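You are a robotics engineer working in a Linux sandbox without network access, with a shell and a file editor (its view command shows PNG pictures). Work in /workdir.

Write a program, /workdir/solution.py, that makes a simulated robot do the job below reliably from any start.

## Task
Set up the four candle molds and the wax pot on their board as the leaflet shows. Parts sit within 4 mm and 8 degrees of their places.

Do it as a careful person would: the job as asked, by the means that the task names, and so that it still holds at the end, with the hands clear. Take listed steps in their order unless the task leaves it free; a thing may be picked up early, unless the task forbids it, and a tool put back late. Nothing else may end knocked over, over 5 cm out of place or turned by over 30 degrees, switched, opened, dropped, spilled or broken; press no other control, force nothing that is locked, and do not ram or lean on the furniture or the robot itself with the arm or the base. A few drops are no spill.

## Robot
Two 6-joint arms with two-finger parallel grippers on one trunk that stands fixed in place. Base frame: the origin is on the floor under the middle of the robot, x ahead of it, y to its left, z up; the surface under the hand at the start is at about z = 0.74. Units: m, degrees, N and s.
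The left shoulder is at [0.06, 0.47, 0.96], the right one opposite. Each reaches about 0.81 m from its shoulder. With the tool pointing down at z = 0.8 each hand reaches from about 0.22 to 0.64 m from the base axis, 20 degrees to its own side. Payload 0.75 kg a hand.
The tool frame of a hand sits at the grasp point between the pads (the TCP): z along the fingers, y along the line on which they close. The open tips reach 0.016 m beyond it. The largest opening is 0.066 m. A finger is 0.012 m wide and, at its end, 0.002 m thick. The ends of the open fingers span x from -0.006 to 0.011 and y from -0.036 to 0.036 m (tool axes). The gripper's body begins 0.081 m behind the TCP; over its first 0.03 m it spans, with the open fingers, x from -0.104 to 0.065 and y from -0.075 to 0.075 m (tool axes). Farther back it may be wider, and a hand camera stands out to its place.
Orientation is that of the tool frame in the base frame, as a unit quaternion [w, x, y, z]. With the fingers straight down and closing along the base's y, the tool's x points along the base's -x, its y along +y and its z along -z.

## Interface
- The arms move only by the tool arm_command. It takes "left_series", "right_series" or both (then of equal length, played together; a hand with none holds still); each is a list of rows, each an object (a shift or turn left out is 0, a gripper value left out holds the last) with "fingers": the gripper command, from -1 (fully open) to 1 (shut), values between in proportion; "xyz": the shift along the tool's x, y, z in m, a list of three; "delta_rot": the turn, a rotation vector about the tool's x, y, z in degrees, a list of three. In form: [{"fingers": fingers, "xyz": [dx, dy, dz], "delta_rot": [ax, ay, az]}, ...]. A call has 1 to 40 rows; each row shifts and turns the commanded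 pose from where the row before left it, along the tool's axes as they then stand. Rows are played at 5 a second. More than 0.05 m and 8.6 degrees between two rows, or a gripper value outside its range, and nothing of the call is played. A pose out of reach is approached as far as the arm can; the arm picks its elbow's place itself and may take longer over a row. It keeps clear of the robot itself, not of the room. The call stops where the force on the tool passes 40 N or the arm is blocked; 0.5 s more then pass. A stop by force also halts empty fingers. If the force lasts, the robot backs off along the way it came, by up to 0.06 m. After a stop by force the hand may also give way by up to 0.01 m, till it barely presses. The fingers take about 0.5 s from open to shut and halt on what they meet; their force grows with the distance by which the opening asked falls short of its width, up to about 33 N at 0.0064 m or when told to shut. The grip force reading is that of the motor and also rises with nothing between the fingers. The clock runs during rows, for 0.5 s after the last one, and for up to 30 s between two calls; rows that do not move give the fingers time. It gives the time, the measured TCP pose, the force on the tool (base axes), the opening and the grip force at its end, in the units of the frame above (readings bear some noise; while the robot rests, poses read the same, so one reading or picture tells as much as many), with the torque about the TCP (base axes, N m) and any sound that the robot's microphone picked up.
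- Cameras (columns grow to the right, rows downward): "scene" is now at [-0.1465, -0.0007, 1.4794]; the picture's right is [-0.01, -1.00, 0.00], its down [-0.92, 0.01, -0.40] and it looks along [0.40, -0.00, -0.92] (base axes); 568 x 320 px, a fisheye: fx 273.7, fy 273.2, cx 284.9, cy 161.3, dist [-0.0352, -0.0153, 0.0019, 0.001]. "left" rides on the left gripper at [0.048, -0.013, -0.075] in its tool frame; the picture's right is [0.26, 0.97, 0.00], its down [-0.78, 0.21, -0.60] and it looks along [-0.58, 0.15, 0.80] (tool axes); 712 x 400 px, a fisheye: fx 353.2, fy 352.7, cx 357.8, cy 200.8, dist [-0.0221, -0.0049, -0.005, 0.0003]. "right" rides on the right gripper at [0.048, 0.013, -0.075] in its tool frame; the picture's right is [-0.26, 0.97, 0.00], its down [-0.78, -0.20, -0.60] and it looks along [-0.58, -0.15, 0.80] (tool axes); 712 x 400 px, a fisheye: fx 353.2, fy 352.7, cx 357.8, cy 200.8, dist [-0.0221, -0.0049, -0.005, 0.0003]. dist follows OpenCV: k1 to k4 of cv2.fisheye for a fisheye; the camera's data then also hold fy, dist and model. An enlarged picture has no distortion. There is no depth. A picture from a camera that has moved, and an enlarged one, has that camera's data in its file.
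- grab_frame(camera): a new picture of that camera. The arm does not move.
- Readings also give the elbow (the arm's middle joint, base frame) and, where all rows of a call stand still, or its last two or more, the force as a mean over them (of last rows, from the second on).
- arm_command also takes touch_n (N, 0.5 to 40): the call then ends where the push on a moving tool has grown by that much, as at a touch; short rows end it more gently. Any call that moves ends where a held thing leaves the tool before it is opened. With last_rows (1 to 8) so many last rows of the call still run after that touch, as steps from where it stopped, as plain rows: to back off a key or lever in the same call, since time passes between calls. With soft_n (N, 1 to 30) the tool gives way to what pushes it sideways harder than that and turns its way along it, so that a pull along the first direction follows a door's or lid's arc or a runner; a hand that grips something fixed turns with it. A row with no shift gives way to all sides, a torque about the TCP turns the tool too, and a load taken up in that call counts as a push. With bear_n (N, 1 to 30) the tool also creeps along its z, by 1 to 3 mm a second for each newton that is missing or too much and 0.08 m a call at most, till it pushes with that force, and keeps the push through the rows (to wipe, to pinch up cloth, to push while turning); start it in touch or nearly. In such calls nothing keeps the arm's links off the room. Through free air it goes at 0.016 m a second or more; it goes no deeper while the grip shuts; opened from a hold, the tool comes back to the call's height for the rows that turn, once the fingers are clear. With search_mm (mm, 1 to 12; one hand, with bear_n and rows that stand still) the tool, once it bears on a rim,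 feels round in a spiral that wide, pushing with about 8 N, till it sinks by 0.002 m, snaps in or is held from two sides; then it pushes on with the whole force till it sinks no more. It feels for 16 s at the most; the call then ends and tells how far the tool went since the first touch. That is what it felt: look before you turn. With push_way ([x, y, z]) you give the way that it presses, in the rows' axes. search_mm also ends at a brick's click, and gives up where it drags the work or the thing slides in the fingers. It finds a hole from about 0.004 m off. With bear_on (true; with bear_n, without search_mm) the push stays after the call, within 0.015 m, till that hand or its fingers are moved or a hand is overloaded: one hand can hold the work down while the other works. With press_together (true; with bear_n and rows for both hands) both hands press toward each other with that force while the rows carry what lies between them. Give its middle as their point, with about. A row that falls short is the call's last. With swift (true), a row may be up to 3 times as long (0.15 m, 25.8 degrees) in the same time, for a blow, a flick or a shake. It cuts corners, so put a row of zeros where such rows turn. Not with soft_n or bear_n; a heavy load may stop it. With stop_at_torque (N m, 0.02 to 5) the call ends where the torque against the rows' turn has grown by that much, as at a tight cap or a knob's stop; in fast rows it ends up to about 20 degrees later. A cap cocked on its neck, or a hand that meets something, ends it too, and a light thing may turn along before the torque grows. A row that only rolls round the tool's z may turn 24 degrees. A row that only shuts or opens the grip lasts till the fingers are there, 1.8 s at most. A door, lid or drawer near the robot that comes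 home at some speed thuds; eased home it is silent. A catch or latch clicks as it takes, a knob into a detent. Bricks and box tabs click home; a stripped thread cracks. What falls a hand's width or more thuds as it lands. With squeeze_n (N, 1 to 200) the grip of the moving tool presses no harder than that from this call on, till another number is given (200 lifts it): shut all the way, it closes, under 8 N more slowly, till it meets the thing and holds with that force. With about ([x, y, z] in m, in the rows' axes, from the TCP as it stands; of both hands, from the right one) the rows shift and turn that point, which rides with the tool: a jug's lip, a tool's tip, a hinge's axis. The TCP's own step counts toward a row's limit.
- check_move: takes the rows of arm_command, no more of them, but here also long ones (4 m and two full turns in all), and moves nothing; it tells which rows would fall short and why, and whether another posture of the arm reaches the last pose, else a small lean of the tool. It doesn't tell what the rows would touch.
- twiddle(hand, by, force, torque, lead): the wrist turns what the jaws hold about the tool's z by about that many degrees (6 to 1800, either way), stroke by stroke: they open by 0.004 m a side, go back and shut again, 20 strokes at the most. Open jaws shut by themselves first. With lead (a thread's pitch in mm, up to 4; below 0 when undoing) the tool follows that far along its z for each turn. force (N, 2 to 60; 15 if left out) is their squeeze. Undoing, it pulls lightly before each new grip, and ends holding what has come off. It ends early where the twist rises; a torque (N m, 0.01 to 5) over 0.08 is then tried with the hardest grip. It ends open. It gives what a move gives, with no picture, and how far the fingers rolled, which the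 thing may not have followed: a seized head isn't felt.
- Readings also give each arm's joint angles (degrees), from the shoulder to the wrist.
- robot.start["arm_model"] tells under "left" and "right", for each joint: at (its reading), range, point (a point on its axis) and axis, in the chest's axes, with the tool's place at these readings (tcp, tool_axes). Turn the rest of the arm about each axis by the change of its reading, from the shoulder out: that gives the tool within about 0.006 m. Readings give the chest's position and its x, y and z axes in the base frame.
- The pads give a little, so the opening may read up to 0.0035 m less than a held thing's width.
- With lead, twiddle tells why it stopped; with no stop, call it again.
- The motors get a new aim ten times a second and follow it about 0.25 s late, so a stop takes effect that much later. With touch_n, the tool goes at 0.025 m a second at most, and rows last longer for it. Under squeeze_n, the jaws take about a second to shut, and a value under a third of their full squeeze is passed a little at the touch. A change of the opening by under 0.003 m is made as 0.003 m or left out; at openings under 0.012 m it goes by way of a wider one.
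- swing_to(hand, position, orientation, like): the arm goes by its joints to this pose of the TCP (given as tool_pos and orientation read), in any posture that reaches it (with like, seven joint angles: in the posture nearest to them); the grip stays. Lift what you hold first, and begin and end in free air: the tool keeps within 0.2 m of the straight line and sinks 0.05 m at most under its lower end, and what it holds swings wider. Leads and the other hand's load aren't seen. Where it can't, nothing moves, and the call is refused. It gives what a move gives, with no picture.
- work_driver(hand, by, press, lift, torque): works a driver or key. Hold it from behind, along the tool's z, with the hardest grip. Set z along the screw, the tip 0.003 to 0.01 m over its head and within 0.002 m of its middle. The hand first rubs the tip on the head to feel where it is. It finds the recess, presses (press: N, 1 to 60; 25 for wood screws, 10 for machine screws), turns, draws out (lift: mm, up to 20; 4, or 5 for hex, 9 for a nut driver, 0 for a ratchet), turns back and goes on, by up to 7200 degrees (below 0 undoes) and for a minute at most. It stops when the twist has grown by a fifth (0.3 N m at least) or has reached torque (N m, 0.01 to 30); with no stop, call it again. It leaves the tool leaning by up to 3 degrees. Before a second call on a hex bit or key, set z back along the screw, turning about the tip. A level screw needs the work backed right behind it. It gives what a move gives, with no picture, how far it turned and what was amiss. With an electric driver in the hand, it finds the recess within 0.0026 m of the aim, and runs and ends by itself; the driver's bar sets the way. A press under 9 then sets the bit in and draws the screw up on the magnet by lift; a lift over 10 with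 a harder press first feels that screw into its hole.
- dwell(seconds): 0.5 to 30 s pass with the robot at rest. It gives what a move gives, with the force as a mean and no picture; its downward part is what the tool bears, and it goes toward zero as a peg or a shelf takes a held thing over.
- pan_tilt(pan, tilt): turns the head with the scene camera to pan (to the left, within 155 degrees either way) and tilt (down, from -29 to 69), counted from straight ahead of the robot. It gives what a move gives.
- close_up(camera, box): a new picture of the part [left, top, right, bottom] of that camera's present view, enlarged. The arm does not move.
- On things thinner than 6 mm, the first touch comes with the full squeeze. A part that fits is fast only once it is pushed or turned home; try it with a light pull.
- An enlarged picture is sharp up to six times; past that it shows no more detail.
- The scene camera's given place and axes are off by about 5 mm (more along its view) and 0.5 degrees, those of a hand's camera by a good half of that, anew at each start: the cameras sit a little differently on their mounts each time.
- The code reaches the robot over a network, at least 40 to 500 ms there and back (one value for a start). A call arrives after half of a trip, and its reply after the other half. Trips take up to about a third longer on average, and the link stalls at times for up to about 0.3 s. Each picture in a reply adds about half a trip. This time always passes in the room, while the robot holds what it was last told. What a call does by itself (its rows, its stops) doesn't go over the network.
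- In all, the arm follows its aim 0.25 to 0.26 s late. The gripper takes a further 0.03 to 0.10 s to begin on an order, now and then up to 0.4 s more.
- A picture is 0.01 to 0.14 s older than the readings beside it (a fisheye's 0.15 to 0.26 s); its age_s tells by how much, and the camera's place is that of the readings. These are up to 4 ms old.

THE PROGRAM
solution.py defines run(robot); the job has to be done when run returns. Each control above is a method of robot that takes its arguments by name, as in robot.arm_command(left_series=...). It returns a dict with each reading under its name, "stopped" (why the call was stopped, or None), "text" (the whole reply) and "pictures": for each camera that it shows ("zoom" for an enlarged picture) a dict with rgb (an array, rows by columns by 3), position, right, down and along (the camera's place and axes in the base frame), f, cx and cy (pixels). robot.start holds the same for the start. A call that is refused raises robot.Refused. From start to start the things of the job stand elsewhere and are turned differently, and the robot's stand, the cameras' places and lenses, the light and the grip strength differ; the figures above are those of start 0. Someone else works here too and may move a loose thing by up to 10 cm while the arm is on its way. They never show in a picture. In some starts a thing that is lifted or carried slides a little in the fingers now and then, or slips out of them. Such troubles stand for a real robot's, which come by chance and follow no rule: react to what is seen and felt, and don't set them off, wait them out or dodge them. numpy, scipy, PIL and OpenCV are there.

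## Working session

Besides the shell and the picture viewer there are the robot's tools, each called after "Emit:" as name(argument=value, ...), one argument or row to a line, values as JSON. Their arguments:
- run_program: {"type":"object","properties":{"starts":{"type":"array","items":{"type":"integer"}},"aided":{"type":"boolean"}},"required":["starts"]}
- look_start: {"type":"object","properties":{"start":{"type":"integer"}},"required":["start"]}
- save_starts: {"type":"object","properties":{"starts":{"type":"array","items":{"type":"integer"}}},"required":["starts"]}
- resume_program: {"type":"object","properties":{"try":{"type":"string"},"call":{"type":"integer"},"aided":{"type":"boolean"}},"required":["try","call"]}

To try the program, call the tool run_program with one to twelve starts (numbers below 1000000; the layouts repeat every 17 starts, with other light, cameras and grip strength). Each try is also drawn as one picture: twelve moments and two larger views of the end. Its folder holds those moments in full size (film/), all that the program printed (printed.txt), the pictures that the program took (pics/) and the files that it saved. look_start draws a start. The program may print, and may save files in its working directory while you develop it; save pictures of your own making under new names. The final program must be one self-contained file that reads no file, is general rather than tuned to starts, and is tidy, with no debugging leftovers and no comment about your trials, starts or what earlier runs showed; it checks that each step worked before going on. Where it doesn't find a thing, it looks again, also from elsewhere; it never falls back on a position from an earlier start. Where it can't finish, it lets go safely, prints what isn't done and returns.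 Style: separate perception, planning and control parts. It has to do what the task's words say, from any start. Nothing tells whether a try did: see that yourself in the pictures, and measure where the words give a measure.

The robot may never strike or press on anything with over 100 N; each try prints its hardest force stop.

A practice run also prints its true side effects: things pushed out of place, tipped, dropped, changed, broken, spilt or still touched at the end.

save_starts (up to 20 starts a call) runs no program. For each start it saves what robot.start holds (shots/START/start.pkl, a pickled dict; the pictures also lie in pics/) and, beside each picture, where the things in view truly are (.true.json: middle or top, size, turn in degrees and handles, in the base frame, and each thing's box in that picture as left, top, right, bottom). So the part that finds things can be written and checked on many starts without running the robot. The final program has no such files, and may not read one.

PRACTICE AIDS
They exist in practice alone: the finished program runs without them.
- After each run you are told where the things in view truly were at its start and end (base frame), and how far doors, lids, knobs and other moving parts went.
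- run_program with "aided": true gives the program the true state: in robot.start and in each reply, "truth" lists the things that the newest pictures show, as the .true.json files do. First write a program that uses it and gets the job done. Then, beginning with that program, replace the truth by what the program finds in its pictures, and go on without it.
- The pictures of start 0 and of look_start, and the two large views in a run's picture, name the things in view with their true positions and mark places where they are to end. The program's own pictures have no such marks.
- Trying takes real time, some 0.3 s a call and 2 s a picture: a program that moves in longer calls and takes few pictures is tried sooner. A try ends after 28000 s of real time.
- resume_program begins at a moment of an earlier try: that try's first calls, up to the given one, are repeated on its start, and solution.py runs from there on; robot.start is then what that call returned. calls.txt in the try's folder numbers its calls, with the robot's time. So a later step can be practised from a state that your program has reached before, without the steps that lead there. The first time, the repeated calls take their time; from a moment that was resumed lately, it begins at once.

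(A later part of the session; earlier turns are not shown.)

```bash
cd /workdir; cat src/21_models.py src/22_kinds.py
```

```text
# Hue range in degrees and saturation range, after white balance on the table.
COLOURS = {"wood": ((15, 48), (0.25, 1)), "green": ((80, 160), (0.12, 1)), "red": ((-15, 18), (0.45, 1)),
           "blue": ((190, 235), (0.3, 1)), "brass": ((32, 58), (0.4, 1)), "brown": ((5, 38), (0.2, 1))}

BOARD_TOP, BOARD_FLOOR = 28, 8
PILLAR_X, POCKET_XS, POT_X = -150, (-62, 6, 74), 152
RACK_SLOTS = (-63, -21, 21, 63)
FINGER_TIP = np.array([2.5, 0, 16]) * MM


def board_shape():
    shape = Shape("wood", 2.5).rectangle(200, 50, BOARD_TOP).rectangle(200, 50, 2).block(200, 50, 0, BOARD_TOP - 1.2)
    shape.spacing = 1.8
    shape.rectangle(30.6, 30.6, BOARD_TOP, PILLAR_X).rectangle(29.6, 29.6, BOARD_TOP - 1, PILLAR_X)
    shape.rectangle(24.95, 24.95, BOARD_TOP - 0.3, PILLAR_X)
    for side in (-1, 1):
        shape.rectangle(5.55, 20, BOARD_TOP + 0.15, PILLAR_X + side * 38.5)
    for x in POCKET_XS:
        shape.circle(22.1, BOARD_TOP, x)
    return shape.circle(28.4, BOARD_TOP, POT_X)


def rack_shape():
    shape, ends = Shape("wood", 2.0), [-99] + [y + side * 2.5 for y in RACK_SLOTS for side in (-1, 1)] + [81]
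    for low, high in zip(ends[::2], ends[1::2]):
        shape.rectangle(37.5, (high - low) / 2, 23, 0, (high + low) / 2)
    return shape.rectangle(37.5, 90, 0, 0, -9).uprights(37.5, 90, 0, 23, 0, -9).block(37.5, 90, 0, 22.5, 0, -9)


def leaflet_shape():
    sheet = [(0, -211, 0), (0, 211, 0), (150, 211, 260), (150, -211, 260)]
    return Shape(None, 6).loop(sheet).solid(sheet + [(150, -211, 0), (150, 211, 0)])


def with_funnel(shape, top):
    return shape.rectangle(5.3, 5.3, top).rectangle(2.5, 2.5, top - 2.8)


def seal_shape():
    return with_funnel(Shape("red", 1.2).box(24.6, 24.6, 0, 15).rectangle(23.6, 23.6, 16), 16)


def collar_shape():
    shape = Shape("green", 1.5).rectangle(34.5, 34.5, 0).rectangle(34.5, 34.5, 14).uprights(34.5, 34.5, 0, 14)
    shape.rectangle(23.5, 23.5, 14)
    for side in (-1, 1):
        shape.block(34.5, 5.5, 0, 14, 0, side * 29).block(5.5, 34.5, 0, 14, side * 29, 0)
    for i, j in QUADRANTS:
        for half_x, half_y, x, y in ((5, 2, i * 29.5, j * 10.5), (2, 5, j * 10.5, i * 29.5)):
            shape.rectangle(half_x, half_y, 23.3, x, y).uprights(half_x, half_y, 14, 23.3, x, y)
            shape.block(half_x, half_y, 14, 23.3, x, y)
    return shape


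def beam_shape(colour, half):
    """The bridge or a wick bar: a beam on two low feet, with a hole for the pin."""
    shape = Shape(colour, 1.2).rectangle(half, 8, 18).uprights(half, 8, 0, 18).block(half, 8, 4, 18)
    for side in (-1, 1):
        shape.line((5 - half, side * 8, 4), (half - 5, side * 8, 4))
        shape.rectangle(2.5, 8, 0, side * (half - 2.5)).block(2.5, 8, 0, 5, side * (half - 2.5))
    return with_funnel(shape, 18)


def long_pin_shape():
    return Shape(None, 1.2).rod((0, 0, 0), (0, 0, 99), 2).cylinder(7, 99, 113).circle(5, 115)


def short_pin_shape():
    return Shape("brass", 1.2).cylinder(17, 0, 2).rod((0, 0, 2), (0, 0, 79), 2).circle(2, 79)


def with_handle(shape):
    bends = ((27, 0, 65.4), (47.6, 0, 64.5), (47.6, 0, 35.4), (27, 0, 31.2))
    for start, end in zip(bends, bends[1:]):
        shape.rod(start, end, 2.6)
    return shape


def finger_edges(width):
    """The outline of both fingers as the hand's own camera sees them when they are wide open."""
    shape = Shape(None, 1.0)
    for side in (-1, 1):
        gap, mirror = np.array([0, width / MM / 2, 0]), np.array([1, side, 1])
        for start, end in (((7.4, 0, 16), (-2.4, 0, 16)), ((-2.4, 0, 16), (-18.1, 4.35, -28)),
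                           ((7.4, 2.28, 16), (14.8, 17.7, -20))):
            shape.line((gap + start) * mirror, (gap + end) * mirror)
    return shape


@lru_cache(maxsize=None)
def fingers_shape(width):
    blade = [(x, y, 16) for x in (-2.4, 7.4) for y in (0, 2.3)] + [(x, y, -41) for x in (-23, 19.5) for y in (5.3, 26.5)]
    root = [(x, y, z) for x, z in ((-23, -41), (20, -40), (28, -46), (28, -56), (21, -76), (-28, -76), (-28, -56))
            for y in (5, 27)]
    shape = Shape()
    for side, piece in itertools.product((-1, 1), (blade, root)):
        shape.solid((np.array(piece) + (0, width / MM / 2, 0)) * (1, side, 1))
    return shape


@lru_cache(maxsize=None)
def hand_shape(width):
    """The fingers at an opening, and with a little to spare the rail, the camera, the motor and the wrist."""
    shape = Shape()
    shape.solids += fingers_shape(width).solids
    shape.block(35, 81, -116, -72).block(21, 34, -104, -62, 50)
    return shape.block(47, 32, -154, -87, -63).block(40, 40, -239, -112)
DOWN = pose(turn=np.diag([-1.0, 1.0, -1.0]))
WIDEST = 66 * MM


@dataclass(eq=False)
class Grip:
    """A way to hold a part: the tool's pose in the part's frame, the width held and the opening to come and go with."""
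    tool: np.ndarray
    width: float
    opening: float
    cost: float


def grips(centre, width, across=0, tilts=range(-45, 46, 5), slants=(0,), cost=0.0):
    """Grips with the fingertips on both sides of a centre, closing along the part's y turned by across degrees.

    The hand is tilted about the line on which it closes, and perhaps slanted a little out of that line.
    """
    opening = min(WIDEST, (width + 14) * MM)
    return [Grip(pose(np.array(centre) * MM, (0, 0, (across + flip) * DEG)) @ DOWN @ pose(turn=(slant * DEG, 0, 0))
                 @ pose(turn=(0, tilt * DEG, 0)) @ pose(-FINGER_TIP), width * MM, opening, cost + (slant / 4) ** 2)
            for flip, tilt, slant in itertools.product((0, 180), tilts, slants)]


@dataclass(eq=False)
class Kind:
    """A kind of thing. It looks the same so many times in a turn as it has folds; a round one has none.

    The side grips serve to pass it from hand to hand, and to pick it up where it has fallen over.
    """
    name: str
    shape: Shape
    folds: int
    grips: list = ()
    side_grips: list = ()
    stands: bool = True

    def __post_init__(self):
        self.grips = [grip for grip in (*self.grips, *self.side_grips) if
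                      hand_shape(round(grip.opening, 3)).distance(carry(inverse(grip.tool), self.shape.skin)).min() > 2 * MM]
        self.side_grips = [grip for grip in self.side_grips if grip in self.grips]

    def alike(self, where):
        """The poses in which the thing looks as it does in this one."""
        count = self.folds or 24
        return np.array([where @ pose(turn=(0, 0, 2 * np.pi * i / count)) for i in range(count)])


def panel(name, width):
    at_top = grips((0, 0, 87), 4) + grips((0, 0, 90), width, 90, cost=2)
    low_down = grips((width / 2 - 10, 0, 45), 4, tilts=range(-70, 71, 5), cost=3)
    from_side = grips((width / 2 - 11, 0, 45), 4, tilts=(-110, -90, 90, 110), cost=1)
    return Kind(name, Shape().bevelled_box(width / 2, 2, 100, 0.5), 2, at_top + low_down, from_side, False)


BOARD = Kind("board", board_shape(), 1)
RACK = Kind("rack", rack_shape(), 1)
BLOCK = Kind("pin block", Shape("wood").box(22, 22, 0, 30), 4)
LEAFLET = Kind("leaflet", leaflet_shape(), 1)
SEAL = Kind("floor seal", seal_shape(), 4, grips((0, 0, 8), 49.2))
WIDE_PANEL, NARROW_PANEL = panel("wide panel", 59), panel("narrow panel", 49)
COLLAR = Kind("collar", collar_shape(), 4, grips((29.5, 0, 18.5), 25, tilts=range(-35, 36, 5)))
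BRIDGE = Kind("bridge", beam_shape("green", 40), 2, grips((0, 0, 11), 16, slants=(0, -6, 6, -11, 11)))
LONG_PIN = Kind("long wick pin", long_pin_shape(), 0,
                grips((0, 0, 106), 14) + grips((0, 0, 70), 4, tilts=range(-80, 81, 10), cost=3),
                grips((-3, 0, 70), 4, tilts=(-90, 90), cost=1) + grips((-3, 0, 40), 4, tilts=(-110, 110), cost=1), False)
MOLD = Kind("votive mold", Shape().cylinder(20.6, 0.5, 50, 23).circle(20.1, 50), 0, grips((0, 0, 38), 45))
SHORT_PIN = Kind("short wick pin", short_pin_shape(), 0, grips((0, 0, 68), 4))
BAR = Kind("wick bar", beam_shape("brown", 29), 2, grips((0, 0, 11), 16) + grips((0, 0, 11), 58, 90, cost=2))
POT = Kind("wax pot", with_handle(Shape("blue").cylinder(27.4, 1.3, 74).circle(24.3, 74)), 1,
           grips((0, 0, 58), 54.8) + grips((0, 0, 58), 54.8, 30, cost=0.5) + grips((0, 0, 58), 54.8, -30, cost=0.5))
HANDLE, POT_BODY = with_handle(Shape("blue", 1.0)), Shape().cylinder(27.4, 0, 74)


@dataclass(eq=False)
class Place:
    """Where a part belongs in the board's frame.

    The gates are the heights above that seat at which it enters something on its way down, each with the places
    of the parts that it has to fit there.
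    """
    kind: Kind
    seat: np.ndarray
    gates: dict


def leaflet_steps():
    """The places of all parts, in the leaflet's order."""
    def add(kind, x, y, z, yaw, gates):
        places.append(Place(kind, upright(x * MM, y * MM, z * MM, yaw * DEG), {h * MM: on for h, on in gates.items()}))
        return places[-1]

    places = []
    seal = add(SEAL, PILLAR_X, 0, BOARD_TOP, 0, {6: []})
    wide = [add(WIDE_PANEL, PILLAR_X, y, BOARD_FLOOR, 0, {36: [seal], 20: []}) for y in (27.3, -27.3)]
    narrow = [add(NARROW_PANEL, PILLAR_X + x, 0, BOARD_FLOOR, 90, {100: wide, 36: [seal], 20: []}) for x in (27.3, -27.3)]
    collar = add(COLLAR, PILLAR_X, 0, 98, 0, {10: wide + narrow})
    bridge = add(BRIDGE, PILLAR_X, 0, 108, 0, {13: [collar]})
    add(LONG_PIN, PILLAR_X, 0, 34, 0, {92: [bridge], 10: []})
    molds = [add(MOLD, x, 0, BOARD_FLOOR, 0, {20: []}) for x in POCKET_XS]
    pins = [add(SHORT_PIN, x, 0, 12, 0, {46: [mold]}) for x, mold in zip(POCKET_XS, molds)]
    for x, mold, pin in zip(POCKET_XS, molds, pins):
        add(BAR, x, 0, 54, 90, {38: [pin], 4: [mold]})
    add(POT, POT_X, 0, BOARD_FLOOR, 0, {20: []})
    return places
```

```bash
cd /workdir; cat src/40_kin.py src/50_plan.py
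```

```text
# ======================================================================================================================
# Kinematics
# ======================================================================================================================


def tool_pose(reply, side):
    w, x, y, z = reply[side + "_orientation"]
    return pose(reply[side + "_tool_pos"], Rotation.from_quat([x, y, z, w]).as_matrix())


class Chain:
    """The joints of one arm. Angles are in radians and leave out the joint that is locked."""

    def __init__(self, start, side):
        model = start["arm_model"][side]
        chest = pose(start["chest position"], np.array(start["chest axes"]).T)
        self.moving = [i for i, (low, high) in enumerate(model["range"]) if high > low]
        self.rest = np.array(model["at"])[self.moving] * DEG
        self.low, self.high = np.array(model["range"])[self.moving].T * DEG
        self.points = carry(chest, np.array(model["point"])[self.moving])
        self.axes = unit(np.array(model["axis"])[self.moving] @ chest[:3, :3].T)
        self.tool = chest @ pose(model["tcp"], Rotation.from_matrix(np.array(model["tool_axes"]).T).as_matrix())
        self.measure_links()

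    def links(self, angles):
        """The tool's pose, and the joints' points and axes, at these angles."""
        frame, points, axes = np.eye(4), np.empty((6, 3)), np.empty((6, 3))
        for i, (point, axis, change) in enumerate(zip(self.points, self.axes, angles - self.rest)):
            points[i], axes[i] = frame[:3, :3] @ point + frame[:3, 3], frame[:3, :3] @ axis
            turn = rotation(axis * change)
            frame = frame @ pose(point - turn @ point, turn)
        return frame @ self.tool, points, axes

    def forward(self, angles):
        return self.links(angles)[0]

    def jacobian(self, angles):
        """The tool's pose, and how it shifts and turns in the base's axes with each joint."""
        tool, points, axes = self.links(angles)
        return tool, np.hstack([np.cross(axes, tool[:3, 3] - points), axes]).T

    def measure_links(self):
        """Finds the measures that the closed-form inverse needs, from the posture with a level forearm."""
        tool, points, axes = self.links(np.array([0, 0, 90, 0, 90, 0]) * DEG)
        self.shoulder, self.upper_arm = points[1], (points[2] - points[1])[[0, 2]]
        self.forearm, self.hand = np.linalg.norm(points[4] - points[2]), np.linalg.norm(tool[:3, 3] - points[4])
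        self.signs = np.sign(axes[np.arange(6), [2, 1, 1, 0, 1, 2]]) * (1, 1, 1, 1, 1, -1)

    def solve(self, tools):
        """Joint angles, with the elbow up and the wrist bent down, for one or many poses; NaN if out of reach."""
        wrist = tools[..., :3, 3] - self.hand * tools[..., :3, 2] - self.shoulder
        out, up = np.hypot(wrist[..., 0], wrist[..., 1]), wrist[..., 2]
        span, upper = np.hypot(out, up), np.linalg.norm(self.upper_arm)
        opening = (upper ** 2 + span ** 2 - self.forearm ** 2) / (2 * upper * span)
        rise = np.arctan2(up, out) + np.arccos(np.where(np.abs(opening) < 1, opening, np.nan))
        pan = np.arctan2(wrist[..., 1], wrist[..., 0])
        lift = np.arctan2(self.upper_arm[1], self.upper_arm[0]) - rise
        pitch = np.arctan2(upper * np.sin(rise) - up, out - upper * np.cos(rise))
        along = np.stack([np.cos(pan) * np.cos(pitch), np.sin(pan) * np.cos(pitch), -np.sin(pitch)], axis=-1)
        side = np.stack([-np.sin(pan), np.cos(pan), 0 * pan], axis=-1)
        seen = np.stack([along, side, np.cross(along, side)], axis=-2) @ tools[..., :3, :3]
        roll = np.arctan2(seen[..., 1, 2], -seen[..., 2, 2])
        bend = np.arccos(np.clip(seen[..., 0, 2], -1, 1))
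        spin = np.arctan2(seen[..., 0, 1], -seen[..., 0, 0])
        return np.stack([pan, lift, pitch - lift + np.pi / 2, roll, bend, spin], axis=-1) * self.signs

    def weight_torques(self, angles):
        """The torque of the arm's own weight about each joint."""
        tool, points, axes = self.links(angles)
        ends = np.vstack([points[1:], tool[:3, 3]])
        centres = ends[:-1] + np.array([0.75, 0.5, 0.5, 0.4, 0.0])[:, None] * np.diff(ends, axis=0)
        centres[-1] = carry(tool, (-0.005, 0, -0.115))
        forces = np.outer((0.8, 0.32, 0.41, 0.12, 0.6), (0, 0, -9.81))
        return np.array([axes[i] @ np.cross(centres - points[i], forces)[max(0, i - 1):].sum(axis=0) for i in range(6)])


class Calibration:
    """Where a hand truly is at given joint readings, as learned from pictures.

    The readings are taken to be off by a shift of the base, an offset of each joint and a small step of the tool.
    """
    DEVIATIONS = np.r_[[8 * MM] * 3, [2 * DEG] * 6, spread(0.7, 0.3)]
    UNEXPLAINED = np.diag(spread(0.5, 0.12) ** 2)

    def __init__(self, chain):
        self.chain, self.errors, self.samples = chain, np.zeros(15), []
        self.covariance = np.diag(self.DEVIATIONS ** 2)

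    def forward(self, angles):
        return shifted(nudged(self.chain.forward(angles + self.errors[3:9]), self.errors[9:]), self.errors[:3])

    def solve(self, tools):
        step = inverse(nudged(np.eye(4), self.errors[9:]))
        return self.chain.solve(pose(-self.errors[:3]) @ tools @ step) - self.errors[3:9]

    def slopes(self, angles):
        """How the tool steps with each of the errors."""
        tool, jacobian = self.chain.jacobian(angles + self.errors[3:9])
        into_tool = np.kron(np.eye(2), tool[:3, :3].T)
        return np.c_[into_tool[:, :3], into_tool @ jacobian, np.eye(6)]

    def deviations(self, angles):
        """How far the tool may be from where it is reckoned to be."""
        slopes = self.slopes(angles)
        return np.sqrt(np.diag(slopes @ self.covariance @ slopes.T + self.UNEXPLAINED))

    def learn(self, angles, seen, covariance):
        """Takes in that the tool was seen at a pose while its joints read these angles."""
        self.samples.append((angles, seen, np.linalg.inv(covariance + self.UNEXPLAINED)))
        for _ in range(3):
            known, pull = np.diag(self.DEVIATIONS ** -2.0), -self.errors * self.DEVIATIONS ** -2.0
            for angles, seen, weight in self.samples:
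                slopes = self.slopes(angles)
                known = known + slopes.T @ weight @ slopes
                pull = pull + slopes.T @ weight @ step_between(self.forward(angles), seen)
            self.covariance = np.linalg.inv(known)
            self.errors = self.errors + self.covariance @ pull
# ======================================================================================================================
# Planning
# ======================================================================================================================

STAND_OFF = 40 * MM
HOVER = 14 * MM
LIFT = 35 * MM
MEETING_COST = 10
MEETING_POSES = np.array([pose((x, y, 0.94), turn) for x, y in ((0.33, 0), (0.42, 0), (0.37, -0.1), (0.37, 0.1))
                          for turn in Rotation.random(1000, 0).as_matrix()])


def backed(tool, distance):
    return tool @ pose((0, 0, -distance))


def posture_cost(angles):
    """How awkward postures are; infinite where they are out of reach or too near a limit."""
    _, lift, elbow, roll, bend, spin = np.moveaxis(angles / DEG, -1, 0)
    allowed = ((np.abs(lift) < 67) & (elbow > 21) & (elbow < 160) & (np.abs(roll) < 130) & (bend > 25) & (bend < 120)
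               & (np.abs(spin) < 165))
    strains = ((45 - elbow) / 12, (elbow - 130) / 15, (bend - 100) / 10, (50 - bend) / 12, np.abs(roll) / 60,
               (np.abs(spin) - 110) / 35)
    return np.where(allowed, sum(np.maximum(strain, 0) ** 2 for strain in strains), np.inf)


def clearance(tool, width, cloud):
    """How far a hand stays from the points of a cloud; below zero if it would touch them or the table."""
    hand = hand_shape(round(width, 3))
    if carry(tool, hand.corners)[:, 2].min() < TABLE_Z:
        return -1.0
    points = carry(inverse(tool), cloud)
    points = points[(np.abs(points - (-0.02, 0, -0.11)) < (0.13, 0.12, 0.17)).all(axis=1)]
    return hand.distance(points).min(initial=0.04)


def blind_cost(kind, grip):
    """How badly the hand's camera sees the foot of a part that is held so."""
    x, _, z = inverse(grip.tool)[:3, 3] - (0.048, 0, -0.075)
    angle = np.arctan2(-x, z) / DEG
    return (max(0, 10 - angle) / 4) ** 2 + (max(0, angle - 24) / 6) ** 2 * (kind.shape.size[2] > 0.06)


@dataclass(eq=False)
class Stance:
    """An arm that holds a part at a pose with a grip."""
    arm: "Arm"
    grip: Grip
    where: np.ndarray
    cost: float

    def tool(self):
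        return self.where @ self.grip.tool


@dataclass(eq=False)
class Plan:
    """How a part is taken and put down, and the pairs of stances that pass it from hand to hand in between."""
    take: Stance
    put: Stance
    meetings: tuple = ()
    arrives: bool = True


class Stances:
    """The ways in which an arm can hold a part at a pose, or one that looks alike, and lift it by some height."""

    def __init__(self, arm, kind, where, lift, cloud, extras=0.0):
        self.arm, self.kind, self.cloud, self.poses, self.lift, self.best = arm, kind, cloud, kind.alike(where), lift, {}
        tools = self.poses[None] @ np.array([grip.tool for grip in kind.grips])[:, None]
        costs = [posture_cost(arm.calibration.solve(at)) for at in (tools, raised(tools, lift), backed(tools, STAND_OFF))]
        leans = np.arccos(np.clip(-tools[..., 2, 2], -1, 1))
        self.costs = np.mean(costs, axis=0) + (leans / (25 * DEG)) ** 2 + np.reshape(extras, (-1, 1))
        self.bounds = self.costs.min(axis=1)

    def with_grip(self, index):
        """The best stance with one of the kind's grips that keeps the hand clear of other things."""
        if index not in self.best:
            grip = self.kind.grips[index]
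            best = Stance(self.arm, grip, None, np.inf)
            for i in np.argsort(self.costs[index]):
                if self.costs[index, i] >= best.cost:
                    break
                tool = self.poses[i] @ grip.tool
                gap = min(clearance(tool, grip.opening, self.cloud), clearance(tool, grip.width, self.cloud),
                          clearance(backed(tool, STAND_OFF), grip.opening, self.cloud) - 6 * MM)
                cost = self.costs[index, i] + (max(0, 12 * MM - gap) / (4 * MM)) ** 2
                if gap > 1.5 * MM and cost < best.cost:
                    best = Stance(self.arm, grip, self.poses[i], cost)
            self.best[index] = best
        return self.best[index]

    def all(self):
        return sorted((stance for stance in map(self.with_grip, range(len(self.bounds))) if stance.cost < np.inf),
                      key=lambda stance: stance.cost + stance.grip.cost)


def same_grip(takes, puts):
    """The cheapest cost and pair of stances of one arm that share a grip."""
    best = np.inf, None, None
    bounds = takes.bounds + puts.bounds + [grip.cost for grip in takes.kind.grips]
    for index in np.argsort(bounds):
        if bounds[index] >= best[0]:
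            break
        take, put = takes.with_grip(index), puts.with_grip(index)
        best = min(best, (take.cost + put.cost + take.grip.cost, take, put), key=lambda option: option[0])
    return best


class Planner:
    def __init__(self, scene, arms):
        self.scene, self.arms = scene, arms

    def next_place(self, places):
        """The open place of the leaflet's earliest unfinished step that lies farthest off, or None."""
        still_open = [place for place in places if place not in self.scene.placed]
        return max((place for place in still_open if place.kind is still_open[0].kind),
                   key=lambda place: round(self.scene.seat(place)[0, 3] / 0.03), default=None)

    def part_for(self, place, places):
        """Of the loose parts of a kind, the one that stands as far left among them as the place among the open ones."""
        parts = sorted(self.scene.loose(place.kind), key=lambda part: part.pose[1, 3])
        if not parts:
            raise Trouble(f"no {place.kind.name} is to be seen")
        others = [other for other in places if other.kind is place.kind and other not in self.scene.placed]
        rank = sum(self.scene.seat(other)[1, 3] < self.scene.seat(place)[1, 3] - 0.01 for other in others)
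        return parts[min(rank, len(parts) - 1)]

    def guides_offset(self, guides):
        """How far the tops of the parts in the given places stand aside from where they belong, on the board."""
        offsets = [np.zeros(3)] * (not guides)
        for guide in guides:
            top = (0, 0, guide.kind.shape.size[2])
            offsets.append(carry(self.scene.placed[guide].local, top) - carry(guide.seat, top))
        return np.mean(offsets, axis=0) * (1, 1, 0)

    def plan(self, part, place):
        kind, cloud = part.kind, self.scene.cloud(without=part)
        blind = [blind_cost(kind, grip) for grip in kind.grips]
        takes = [Stances(arm, kind, part.pose, LIFT, cloud) for arm in self.arms]
        puts = [Stances(arm, kind, self.scene.seat(place), max(place.gates) + HOVER, cloud, blind) for arm in self.arms]
        cost, take, put = min(map(same_grip, takes, puts), key=lambda option: option[0])
        options = [(cost, Plan(take, put))]
        if cost > 14:
            options.append(self.by_table(part, takes, puts, cloud) if kind.stands else self.by_air(kind, takes, puts))
        cost, plan = min(options, key=lambda option: option[0])
        if cost == np.inf:
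            raise Trouble(f"no hand can bring the {kind.name} to its place")
        return plan

    def by_table(self, part, takes, puts, cloud):
        """The cost of moving a part by way of a free spot on the table, and the plan for getting it there."""
        kind, best = part.kind, (np.inf, None)
        table = ConvexHull([self.scene.leaflet.pose[:2, 3], *self.scene.footprints]).equations
        spots = np.array(list(itertools.product(np.arange(0.26, 0.7, 0.015), np.arange(-0.2, 0.21, 0.015))))
        spots = spots[(spots @ table[:, :2].T + table[:, 2] < 0).all(axis=1)]
        room = KDTree(cloud[:, :2]).query(spots)[0] - np.linalg.norm(kind.shape.corners[:, :2], axis=1).max()
        awkward = sum(np.linalg.norm(spots - arm.chain.shoulder[:2], axis=1) ** 2 for arm in self.arms)
        awkward = np.where(room > 8 * MM, awkward + 3 * np.maximum(0, 0.03 - room), np.inf)
        for _ in range(6):
            if awkward.min(initial=np.inf) == np.inf:
                break
            spot = spots[awkward.argmin()]
            awkward[np.linalg.norm(spots - spot, axis=1) < 0.05] = np.inf
            for yaw in np.arange(0, 360 / kind.folds, 30) * DEG if kind.folds else (0,):
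                there = [Stances(arm, kind, upright(*spot, TABLE_Z, yaw), LIFT, cloud) for arm in self.arms]
                cost, take, put = min(map(same_grip, takes, there), key=lambda option: option[0])
                cost += 6 + min(same_grip(*pair)[0] for pair in zip(there, puts)) if cost < best[0] else np.inf
                if cost < best[0]:
                    best = cost, Plan(take, put, arrives=False)
        return best

    def by_air(self, kind, takes, puts):
        """The cost and plan of passing a part from hand to hand, by way of its side grips where once won't do."""
        best, ends = (np.inf, None), {stances.arm: stances.all()[:16] for stances in puts}
        holds = [(take.cost + take.grip.cost, take, take, ()) for stances in takes for take in stances.all()]
        for _ in range(3):
            holds.sort(key=lambda hold: hold[0])
            for arm in self.arms:
                for put in ends[arm]:
                    cost, _, take, meetings = pass_on(kind, holds, put, best[0])
                    if cost < best[0]:
                        best = cost, Plan(take, put, meetings)
            holds = [pass_on(kind, holds, Stance(arm, grip, None, 0), best[0] - MEETING_COST)
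                     for arm in self.arms for grip in kind.side_grips]
        return best

    def route(self, arm, goal, others=()):
        """The sections of a path in joint angles to the goal's, as low as it can be while it clears all things."""
        start = arm.angles()
        cloud = np.vstack([self.scene.cloud(without=arm.load), *others])
        lowest = min(arm.calibration.forward(angles)[2, 3] for angles in (start, goal))
        best = -np.inf, None
        for level in lowest + np.arange(0, 0.3, 0.03):
            up, down = climb(arm, start, level), climb(arm, goal, level)
            across = np.linspace(up[-1], down[-1], int(np.abs(down[-1] - up[-1]).max() / (2 * DEG)) + 2)
            gap = np.inf
            for angles in across:
                gap = min(gap, loaded_clearance(arm, angles, cloud))
                if gap <= best[0]:
                    break
            if gap > best[0]:
                best = gap, (up[1:], across[1:], down[-2::-1])
            if gap > 22 * MM:
                break
        return best[1]

    def calibration_posture(self, arm, tried):
        """A posture for seeing the board from well above it, about which the arm's calibration knows least."""
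        board, cloud, options = self.scene.board, self.scene.cloud(), []
        for along, yaw, tilt, roll, height in itertools.product((-0.14, 0, 0.12), range(-135, 136, 45), (-25, 0, 25),
                                                                (-20, 0, 20), (0.17, 0.22)):
            tool = pose(turn=(0, 0, yaw * DEG)) @ DOWN @ pose(turn=(roll * DEG, tilt * DEG, 0))
            sight = tool[:3, :3] @ (-0.3, 0, 0.95)
            eye = carry(board.pose, (along, 0, BOARD_TOP * MM)) + sight * height / sight[2]
            tool[:3, 3] = eye - tool[:3, :3] @ arm.mount[:3, 3]
            angles = arm.calibration.solve(tool)
            if posture_cost(angles) < 3 and all(np.abs(angles - other).max() > 10 * DEG for other in tried):
                doubt = np.linalg.norm(arm.calibration.deviations(angles) / spread(1, 0.3))
                options.append((doubt if tried else -abs(tilt) - abs(roll) - abs(yaw) / 3 + 1000 * height, angles))
        for _, angles in sorted(options, key=lambda option: -option[0]):
            if clearance(raised(arm.calibration.forward(angles), -20 * MM), WIDEST, cloud) > 30 * MM:
                return angles
        raise Trouble(f"the {arm.side} hand can't get a view of the board")


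def pass_on(kind, holds, wanted, limit):
    """The cheapest way, under a limit, from one of the other arm's holds to a wanted stance.

    A hold is its cost, its stance, the stance that took the part, and the meetings since; the cheap ones come first.
    """
    best = np.inf, wanted, None, ()
    for cost, stance, take, meetings in holds:
        cost += MEETING_COST + wanted.cost + wanted.grip.cost
        if cost >= min(best[0], limit):
            break
        if stance.arm is not wanted.arm:
            extra, pair = meeting(kind, stance.arm, stance.grip, wanted.arm, wanted.grip)
            if cost + extra < min(best[0], limit):
                best = cost + extra, wanted, take, (*meetings, pair)
    return best


@lru_cache(maxsize=None)
def meeting(kind, giver, giving, taker, taking):
    """The cost and stances of the easiest hand-over from one grip to another, each hand coming from its own side."""
    best = np.inf, None
    for turn in kind.alike(np.eye(4))[::1 if kind.folds else 6]:
        gap = gap_between_hands(giving, taking, turn)
        if gap > 12 * MM:
            wheres = MEETING_POSES @ pose(-carry(giving.tool, FINGER_TIP))
            costs, sides = (max(0, 30 * MM - gap) / (8 * MM)) ** 2, 0
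            for arm, grip in ((giver, giving.tool), (taker, turn @ taking.tool)):
                tools = wheres @ grip
                costs = costs + sum(posture_cost(arm.calibration.solve(at)) for at in (tools, backed(tools, 2 * STAND_OFF)))
                costs = costs + (np.arccos(np.clip(-tools[:, 2, 2], -1, 1)) / (60 * DEG)) ** 2
                sides = sides + backed(tools, arm.chain.hand)[:, 1, 3] * np.sign(arm.chain.shoulder[1])
            costs = np.where(sides > 0.2, costs / 2, np.inf)
            if costs.min() < best[0]:
                where = wheres[costs.argmin()]
                best = costs.min(), (Stance(giver, giving, where, 0), Stance(taker, taking, where @ turn, 0))
    return best


def gap_between_hands(giving, taking, turn):
    """How far two hands stay apart on a part, the taker's grip being turned about the part's axis."""
    relative = inverse(giving.tool) @ turn @ taking.tool
    if relative[2, 2] > np.cos(55 * DEG):
        return 0.0
    giver, taker = hand_shape(round(giving.opening, 3)), hand_shape(round(taking.opening, 3))
    return min(giver.distance(carry(relative, taker.skin)).min(), taker.distance(carry(inverse(relative), giver.skin)).min())


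def climb(arm, angles, level):
    """Joint angles on the way up to a height of the tool: straight up as far as the arm reaches, then by its shoulder."""
    tool, path = arm.calibration.forward(angles), [angles]
    rise = max(0.0, level - tool[2, 3])
    for height in np.linspace(0, rise, int(np.ceil(rise / 0.02 - 1e-6)) + 1)[1:]:
        straight = arm.calibration.solve(raised(tool, height))
        if posture_cost(straight) == np.inf:
            swing = (level - arm.calibration.forward(path[-1])[2, 3]) / np.linalg.norm(tool[:2, 3] - arm.chain.shoulder[:2])
            return np.array(path + [path[-1] - (0, swing, 0, 0, 0, 0)])
        path.append(straight)


def loaded_clearance(arm, angles, cloud):
    """How far the hand and its load stay from the points of a cloud and from the table."""
    tool = arm.calibration.forward(angles)
    gap = min(clearance(tool, max(arm.width(), arm.opening), cloud), tool[2, 3] - TABLE_Z - 0.02)
    if arm.load:
        load = Thing(arm.load.kind, tool @ arm.load.local)
        near = cloud[(np.abs(cloud - load.middle()) < 0.1).all(axis=1)]
        gap = min(gap, load.distance(near).min(initial=1), load.corners()[:, 2].min() - TABLE_Z)
    return gap
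```

```bash
cd /workdir; cat src/30_view.py src/31_search.py
```

```text
# ======================================================================================================================
# Perception: pictures, and fitting models to them
# ======================================================================================================================

FAINT = 3.0 ** 2


class View:
    """An enlarged picture, which has no distortion."""

    def __init__(self, picture, camera):
        self.camera = camera
        self.rgb = cv2.GaussianBlur(picture["rgb"].astype(np.float32), (0, 0), 0.9)
        self.size = np.array(self.rgb.shape[1::-1])
        self.focal, self.centre = float(picture["f"]), np.array([picture["cx"], picture["cy"]], np.float32)
        self.white = white_of(picture["rgb"])
        self.masks, self.fields = {}, {}

    def project(self, points):
        return points[..., :2] / np.maximum(points[..., 2:], 1e-4) * self.focal + self.centre

    def normals(self, points, tangents):
        """Unit normals in the picture of edges that are given in the camera's frame."""
        along = tangents[..., :2] * points[..., 2:] - points[..., :2] * tangents[..., 2:]
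        return unit(np.stack([along[..., 1], -along[..., 0]], axis=-1))

    def contains(self, points, border=4):
        pixels = self.project(points)
        return (points[..., 2] > 0.01) & ((pixels > border) & (pixels < self.size - 1 - border)).all(axis=-1)

    def mask(self, colour):
        """Which pixels have one of the COLOURS."""
        if colour not in self.masks:
            if "hsv" not in self.masks:
                self.masks["hsv"] = cv2.split(cv2.cvtColor(self.rgb / self.white / 255, cv2.COLOR_RGB2HSV))
            hue, saturation, value = self.masks["hsv"]
            hues, saturations = COLOURS[colour]
            self.masks[colour] = (((hue - hues[0]) % 360 <= hues[1] - hues[0]) & (value > 0.06)
                                  & (saturation >= saturations[0]) & (saturation <= saturations[1])).astype(np.uint8)
        return self.masks[colour]

    def near(self, colour):
        """1 on and just beside pixels of the colour, else 0."""
        if colour is None:
            return np.ones(self.rgb.shape[:2], np.float32)
        return cv2.dilate(self.mask(colour), np.ones((7, 7), np.uint8)).astype(np.float32)

    def edge_field(self, colour, blur):
        """Edge directions as doubled angles, weighted by contrast and blurred; at half the picture's size."""
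        blur = max(0.6, round(blur) / 2)
        if (colour, blur) not in self.fields:
            small = cv2.resize(self.rgb, None, fx=0.5, fy=0.5, interpolation=cv2.INTER_AREA)
            dx, dy = (cv2.Sobel(small, cv2.CV_32F, *order) / 8 for order in ((1, 0), (0, 1)))
            xx, yy, xy = (dx * dx).sum(axis=2), (dy * dy).sum(axis=2), (dx * dy).sum(axis=2)
            weight = self.near(colour)[::2, ::2] / (xx + yy + FAINT + 12 * np.median(xx + yy)) * max(1.0, blur)
            self.fields = {(colour, blur): cv2.GaussianBlur(np.dstack([xx - yy, 2 * xy]) * weight[..., None], (0, 0), blur)}
        return self.fields[colour, blur]

    def agreement(self, points, tangents, poses, colour, blur):
        """How well the picture's edges agree with a thing's, for each of many poses of it in the camera's frame."""
        every, edge_field, scores = len(points) // 150 + 1, self.edge_field(colour, blur), []
        points, tangents = (np.c_[array, np.full(len(array), last)][::every].T.astype(np.float32)
                            for array, last in ((points, 1), (tangents, 0)))
        lens = np.c_[np.diag([self.focal / 2, self.focal / 2, 0])[:, :2], np.r_[(self.centre - 0.5) / 2, 1]]
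        for chunk in np.array_split(poses, len(poses) // 300 + 1):
            rows = np.ascontiguousarray((lens @ chunk[:, :3]).transpose(1, 0, 2), np.float32).reshape(-1, 4)
            (x, y, depth), (dx, dy, dz) = ((rows @ array).reshape(3, len(chunk), -1) for array in (points, tangents))
            depth = np.maximum(depth, 1e-4)
            x, y = x / depth, y / depth
            dx, dy = dx - x * dz, dy - y * dz
            found = cv2.remap(edge_field, x, y, cv2.INTER_LINEAR)
            xx, yy = dx * dx, dy * dy
            matches = (found[..., 0] * (yy - xx) - found[..., 1] * 2 * dx * dy) / (xx + yy + 1e-6)
            scores.append(np.clip(matches, -0.2, 0.8).mean(axis=1))
        return np.concatenate(scores)

    def edges_across(self, pixels, normals, reach, colour):
        """Offsets and weights of the strongest edges on lines of the given reach through the pixels."""
        offsets = np.arange(-reach - 2, reach + 3)
        lines = pixels[:, None] + offsets[None, :, None] * normals[:, None]
        sideways = (normals[:, ::-1] * (1, -1))[:, None]
        profile = np.mean([sample(self.rgb, lines + k * sideways) for k in (-2.5, 0, 2.5)], axis=0)
        slope = np.linalg.norm(profile[:, 2:] - profile[:, :-2], axis=2) / 2
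        before, here, after = slope[:, :-2], slope[:, 1:-1], slope[:, 2:]
        strength = np.where((here > before) & (here >= after) & (here > 1.3), here, 0)
        strength = strength * sample(self.near(colour), lines[:, 2:-2])
        exact = offsets[2:-2] + np.clip(0.5 * (before - after) / np.minimum(before - 2 * here + after, -1e-6), -1, 1)
        best = np.argsort(-strength, axis=1)[:, :5]
        strength = np.take_along_axis(strength, best, axis=1)
        return np.take_along_axis(exact, best, axis=1), strength / (strength + 4.0)


def camera_pose(picture):
    axes = Rotation.from_matrix(np.column_stack([picture["right"], picture["down"], picture["along"]]))
    return pose(picture["position"], axes.as_matrix())


def sample(image, pixels):
    return cv2.remap(image, pixels.astype(np.float32), None, cv2.INTER_LINEAR, borderMode=cv2.BORDER_REPLICATE)


def white_of(rgb):
    """The colour cast of a picture, from its greyish pixels."""
    pixels = rgb[::4, ::4].reshape(-1, 3).astype(np.float32) + 1
    grey = pixels[(pixels.min(axis=1) > 0.8 * pixels.max(axis=1)) & (pixels.min(axis=1) > 70)]
    return np.median(grey / grey.mean(axis=1, keepdims=True), axis=0) if len(grey) > 200 else np.ones(3, np.float32)


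class Lens:
    """The fisheye of one camera, for choosing the part of its view to enlarge."""

    def __init__(self, picture):
        self.matrix = np.array([[picture["f"], 0, picture["cx"]], [0, picture["fy"], picture["cy"]], [0, 0, 1]], float)
        self.distortion, self.size = np.array(picture["dist"], float), np.array(picture["rgb"].shape[1::-1])

    def project(self, points):
        flat = points[:, :2] / np.maximum(points[:, 2:], 0.01)
        return cv2.fisheye.distortPoints(flat[None], self.matrix, self.distortion)[0]

    def contains(self, points):
        pixels = self.project(points)
        return ((pixels > 5) & (pixels < self.size - 5)).all(axis=1)

    def box_round(self, points, margin):
        """A square within the picture round points in the camera's frame, with a margin in pixels."""
        pixels = np.clip(self.project(points), 0, self.size)
        side = int(np.clip(np.ptp(pixels, axis=0).max() + 2 * margin, self.size[0] / 5, self.size[1]))
        left, top = np.clip((pixels.min(axis=0) + pixels.max(axis=0) - side) / 2, 0, self.size - side).astype(int)
        return [int(left), int(top), int(left) + side, int(top) + side]


class Body:
    """A camera or a thing. If it has a base, it keeps its local pose on that as the base moves."""

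    def __init__(self, local, shape=None, base=None):
        self.local, self.shape, self.base = local, shape, base

    @property
    def pose(self):
        return self.base.pose @ self.local if self.base else self.local

    @pose.setter
    def pose(self, where):
        self.local = inverse(self.base.pose) @ where if self.base else where

    def put_on(self, base):
        where, self.base = self.pose, base
        self.pose = where


class Doubt:
    """How far a body may be from its present pose: standard deviations along and about the axes of a pivot."""

    def __init__(self, body, pivot, deviations):
        self.hinge, self.pivot, self.deviations = inverse(body.pose) @ pivot, pivot, deviations

    def rows(self, body):
        """Weighted equations that draw the body back to where it was."""
        return (step_transfer(self.hinge) / self.deviations[:, None],
                step_between(body.pose @ self.hinge, self.pivot) / self.deviations)


def sliding(thing, shift, turn, tilt=0.05):
    """The doubt about a thing that may have slid by millimetres, and turned or tilted by degrees, where it stands."""
    return Doubt(thing, pose(thing.pose[:3, 3]), spread((shift, shift, 0.2), (tilt, tilt, turn)))


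class Sighting:
    """The edges of one thing in one picture."""

    def __init__(self, view, thing, blockers=()):
        self.view, self.camera, self.thing, self.blockers = view, view.camera, thing, blockers
        self.pick_edges()

    def relative(self):
        return inverse(self.camera.pose) @ self.thing.pose

    def pick_edges(self, most=420):
        """Takes the model's edge points that should be visible, spread evenly over their length in the picture."""
        relative = self.relative()
        points, tangents = self.thing.shape.edges(inverse(relative)[:3, 3])
        seen = carry(relative, points)
        lengths = np.linalg.norm(np.cross(seen, tangents @ relative[:3, :3].T), axis=1) / (seen ** 2).sum(axis=1)
        keep = np.flatnonzero(self.view.contains(seen))
        for other in self.blockers:
            if other is not self.thing and len(keep):
                into_other = inverse(other.pose)
                there = carry(into_other @ self.thing.pose, points[keep])
                keep = keep[~other.shape.hides(carry(into_other, self.camera.pose[:3, 3]), there, 0.6 * MM)]
        self.in_sight = lengths[keep].sum() / (lengths.sum() + 1e-9)
        if len(keep):
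            spacing = max(np.percentile(lengths[keep], 70), lengths[keep].sum() / most)
            keep = keep[np.diff(np.cumsum(lengths[keep]) // spacing, prepend=-1) > 0]
        self.points, self.tangents = points[keep], tangents[keep]

    def scale(self):
        """Pixels to the metre at the thing."""
        return self.view.focal / np.median(carry(self.relative(), self.points)[:, 2])

    def sweep(self, pivot, play, finest=0.5 * MM, tries=8000):
        """The motion of the thing, within its play along and about the pivot's axes, that best matches the picture.

        A coarse grid of motions is tried, then ever finer ones round the best few; a small motion wins a tie.
        """
        if len(self.points) < 12:
            return np.eye(4)
        at_pivot, seen_from = inverse(pivot) @ self.thing.pose, inverse(self.camera.pose) @ pivot
        points = carry(at_pivot, self.points)
        levers = np.r_[1, 1, 1, [np.linalg.norm(np.delete(points, axis, axis=1), axis=1).mean() + MM for axis in range(3)]]
        stride = finest
        while np.prod(2 * np.round(play * levers / stride) + 1) > tries:
            stride *= 1.1
        steps = grid(play, stride / levers)
        while True:
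            scores = self.view.agreement(self.points, self.tangents, seen_from @ poses_of(steps) @ at_pivot,
                                         self.thing.shape.colour, stride * self.scale())
            scores -= 0.03 * ((steps / (play + 1e-9)) ** 2).sum(axis=1)
            if stride <= finest:
                return pivot @ poses_of(steps[[scores.argmax()]])[0] @ inverse(pivot)
            best = peaks(steps * levers / stride, scores, 1.5, 14)
            stride *= 0.6
            steps = (steps[best, None] + grid(np.minimum(play, stride / levers), stride / levers)).reshape(-1, 6)

    def find(self, pivot, play):
        """Moves the thing, within its play along and about the pivot's axes, to where it is seen; gives the support."""
        doubt = Doubt(self.thing, pivot, play / 2.5 + spread(0.05, 0.02))
        self.pick_edges()
        self.thing.pose = self.sweep(pivot, play) @ self.thing.pose
        fit([self], {self.thing: doubt})
        return self.support()

    def agreement(self):
        if len(self.points) < 12:
            return 0.0
        return self.view.agreement(self.points, self.tangents, self.relative()[None], self.thing.shape.colour, 1)[0]

    def measure(self, reach):
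        """Looks for edges within reach (in pixels) of where the model's edges fall."""
        relative = self.relative()
        seen = carry(relative, self.points)
        self.pixels = self.view.project(seen)
        self.normals = self.view.normals(seen, self.tangents @ relative[:3, :3].T)
        self.offsets, self.weights = self.view.edges_across(self.pixels, self.normals, reach, self.thing.shape.colour)

    def misfit(self, tolerance):
        """For each model point the way to its likeliest edge, in pixels, and how far that match is trusted."""
        moved = ((self.view.project(carry(self.relative(), self.points)) - self.pixels) * self.normals).sum(axis=1)
        gaps = self.offsets - moved[:, None]
        trust = self.weights / (1 + (gaps / tolerance) ** 2) ** 2
        best = trust.argmax(axis=1)[:, None]
        return np.take_along_axis(gaps, best, axis=1)[:, 0], np.take_along_axis(trust, best, axis=1)[:, 0]

    def slopes(self):
        """How the edges move, in pixels, with a step of the camera and with a step of the thing."""
        relative = self.relative()
        seen = carry(relative, self.points)
        pull = np.c_[self.normals, -(self.normals * seen[:, :2]).sum(axis=1) / seen[:, 2]] * self.view.focal
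        pull /= seen[:, 2:]
        local = pull @ relative[:3, :3]
        return -np.c_[pull, np.cross(seen, pull)], np.c_[local, np.cross(self.points, local)]

    def support(self):
        """The share of the model's visible edge points that lie on an edge of the picture."""
        self.pick_edges()
        if len(self.points) < 12:
            return 0.0
        self.measure(4)
        limit = max(1.2, 0.3 * MM * self.scale())
        return float(((np.abs(self.offsets) < limit) & (self.weights > 0.3)).any(axis=1).mean())

    def merit(self):
        """How surely the thing is there, from 0 to 1. It counts against it where it is hidden."""
        return (self.support() + self.agreement()) / 2 * (1 + self.in_sight) / 2


def fit(sightings, doubts, reaches=(1 * MM, 0.6 * MM, 0.35 * MM)):
    """Moves the doubted bodies so that the models' edges meet those in the pictures; gives each one's covariance."""
    place = {body: slice(6 * i, 6 * i + 6) for i, body in enumerate(doubts)}
    for reach in reaches:
        for sighting in sightings:
            sighting.pick_edges()
        pixels = {sighting: max(1.5, reach * sighting.scale()) for sighting in sightings if len(sighting.points) >= 6}
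        for sighting in pixels:
            sighting.measure(int(1.5 * pixels[sighting]) + 2)
        for tightness in (1.0, 0.8, 0.65, 0.5):
            rows, gaps = [], []
            for body, doubt in doubts.items():
                rows.append(np.zeros((6, 6 * len(doubts))))
                rows[-1][:, place[body]], gap = doubt.rows(body)
                gaps.append(gap)
            for sighting in pixels:
                gap, trust = sighting.misfit(max(1.0, tightness * pixels[sighting]))
                weight = np.sqrt(trust * min(1.0, 60 / len(gap))) / max(1.5, 0.4 * MM * sighting.scale())
                rows.append(np.zeros((len(gap), 6 * len(doubts))))
                gaps.append(gap * weight)
                for body, slope in zip((sighting.camera, sighting.thing), sighting.slopes()):
                    if body in place:
                        rows[-1][:, place[body]] = slope * weight[:, None]
            rows = np.vstack(rows)
            covariance = np.linalg.inv(rows.T @ rows)
            step = covariance @ rows.T @ np.concatenate(gaps)
            for body in doubts:
                body.pose = nudged(body.pose, step[place[body]])
    return {body: covariance[place[body], place[body]] for body in doubts}


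def step_transfer(relative):
    """Turns a small step of a frame into the step of another frame that rides on it at the relative pose."""
    back = relative[:3, :3].T
    lever = np.cross(relative[:3, 3], np.eye(3))
    return np.block([[back, back @ lever], [np.zeros((3, 3)), back]])


def grid(ranges, strides):
    """All points on a grid within the ranges on both sides of zero."""
    axes = [np.arange(-count, count + 1) * stride for count, stride in zip(np.round(ranges / strides), strides)]
    return np.stack(np.meshgrid(*axes, indexing="ij"), axis=-1).reshape(-1, len(axes))


def poses_of(steps):
    poses = np.tile(np.eye(4), (len(steps), 1, 1))
    poses[:, :3, :3], poses[:, :3, 3] = Rotation.from_rotvec(steps[:, 3:]).as_matrix(), steps[:, :3]
    return poses


def peaks(points, scores, radius, count):
    """The indices of the points with the best scores, no two of them within the radius."""
    order, best = np.argsort(-scores)[:5000], []
    while len(order) and len(best) < count:
        best.append(order[0])
        order = order[np.linalg.norm(points[order] - points[order[0]], axis=1) > radius]
    return best
# ======================================================================================================================
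# Perception: searching the table
# ======================================================================================================================

TABLE_LOW, TABLE_HIGH = np.array([0.2, -0.7]), np.array([0.85, 0.7])


class Thing(Body):
    """A thing of some kind. While it is lost, its pose is the last one known."""

    def __init__(self, kind, local, base=None, lost=False):
        super().__init__(local, kind.shape, base)
        self.kind, self.lost = kind, lost

    def middle(self):
        return carry(self.pose, self.shape.middle)

    def corners(self):
        return carry(self.pose, self.shape.corners)

    def skin(self):
        return carry(self.pose, self.shape.skin)

    def distance(self, points):
        return self.shape.distance(carry(inverse(self.pose), points))

    def overlaps(self, other):
        return np.linalg.norm(self.middle() - other.middle()) < 24 * MM or other.distance(self.skin()).min() < -1.5 * MM


def likely_spots(view, shape, stride, known):
    """Points on the table that are free of known things and where the picture has the shape's colour nearby."""
    spots = np.stack(np.meshgrid(*map(np.arange, TABLE_LOW, TABLE_HIGH, (stride, stride))), axis=-1).reshape(-1, 2)
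    spots = np.c_[spots, np.full(len(spots), TABLE_Z + min(shape.size[2] / 2, 12 * MM))]
    seen = carry(inverse(view.camera.pose), spots)
    keep, radius = view.contains(seen), shape.size[:2].min() / 2
    if shape.colour:
        to_colour = cv2.distanceTransform(1 - cv2.medianBlur(view.mask(shape.colour), 3), cv2.DIST_L2, 3)
        x, y = np.clip(view.project(seen), 0, view.size - 1).astype(int).T
        keep &= to_colour[y, x] * seen[:, 2] / view.focal < 0.7 * radius + stride
    spots = spots[keep]
    for other in known:
        spots = spots[other.distance(spots) > min(0.7 * radius, 12 * MM)]
    return spots[:, :2]


def rough_poses(view, kind, rest, stride, known):
    """Poses of a thing, resting as given, on a grid over the table, and their agreement with the picture."""
    camera, shape, poses, scores = view.camera, kind.shape, [np.zeros((0, 4, 4))], [np.zeros(0)]
    spots, into_camera = likely_spots(view, shape, stride, known), inverse(camera.pose)
    cells, cell_of = np.unique((spots / (50 * stride)).round(), axis=0, return_inverse=True)
    folds = kind.folds if lean_of(rest) < 0.1 else 1
    turns = int(4 * shape.size.max() / 2 / stride / folds) if folds else 1
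    for cell in range(len(cells)):
        here = spots[cell_of.ravel() == cell]
        blur = 0.7 * stride * view.focal / np.linalg.norm(np.r_[here.mean(axis=0), TABLE_Z] - camera.pose[:3, 3])
        for yaw in np.arange(turns) * 2 * np.pi / turns / max(folds, 1):
            typical = upright(*here.mean(axis=0), TABLE_Z, yaw) @ rest
            tried = np.tile(typical, (len(here), 1, 1))
            tried[:, :2, 3] += here - here.mean(axis=0)
            edges = shape.edges(carry(inverse(typical), camera.pose[:3, 3]), 150)
            agreement = view.agreement(*edges, into_camera @ tried, shape.colour, blur)
            best = np.argsort(-agreement)[:30]
            poses.append(tried[best])
            scores.append(agreement[best])
    return np.vstack(poses), np.concatenate(scores)


def turn_handle(view, pot):
    """Turns a pot about its axis to where its handle is seen."""
    def seen(turned):
        handle = Sighting(view, Body(turned, HANDLE), [Body(turned, POT_BODY)])
        return (handle.support() - 0.3) * len(handle.points)

    pot.pose = max((nudged(pot.pose, (0, 0, 0, 0, 0, turn * DEG)) for turn in range(0, 360, 4)), key=seen)


def search(views, kind, count, known, rests=(np.eye(4),)):
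    """Up to count things of a kind that rest on the table apart from the known ones, each with its merit."""
    stride, guesses, found = np.clip(kind.shape.size.max() / 22, 3 * MM, 12 * MM), [], []
    for view, rest in itertools.product(views, rests):
        poses, scores = rough_poses(view, kind, rest, stride, known)
        for _ in range(2 * count + 3 if len(scores) else 0):
            best = poses[scores.argmax()]
            guesses.append((scores.max(), view, Thing(kind, best)))
            turned = np.abs(poses[:, :3, :3] - best[:3, :3]).max(axis=(1, 2)) > 0.5
            scores[(np.linalg.norm(poses[:, :3, 3] - best[:3, 3], axis=1) < 4 * stride) & ~turned] = 0
    for _, view, thing in sorted(guesses, key=lambda guess: -guess[0])[:3 * count + 4]:
        sighting = Sighting(view, thing, known)
        fit([sighting], {thing: sliding(thing, 2 * stride / MM, 10)}, (stride, 0.6 * stride, 0.4 * stride))
        found.append((sighting.merit(), sighting))
    chosen = {}
    for merit, sighting in sorted(found, key=lambda pair: -pair[0]):
        thing = sighting.thing
        if len(chosen) < count and not any(thing.overlaps(other) for other in [*known, *chosen]):
            if kind is POT:
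                turn_handle(sighting.view, thing)
                fit([sighting], {thing: sliding(thing, 1, 5)})
            chosen[thing] = merit
    return chosen
```

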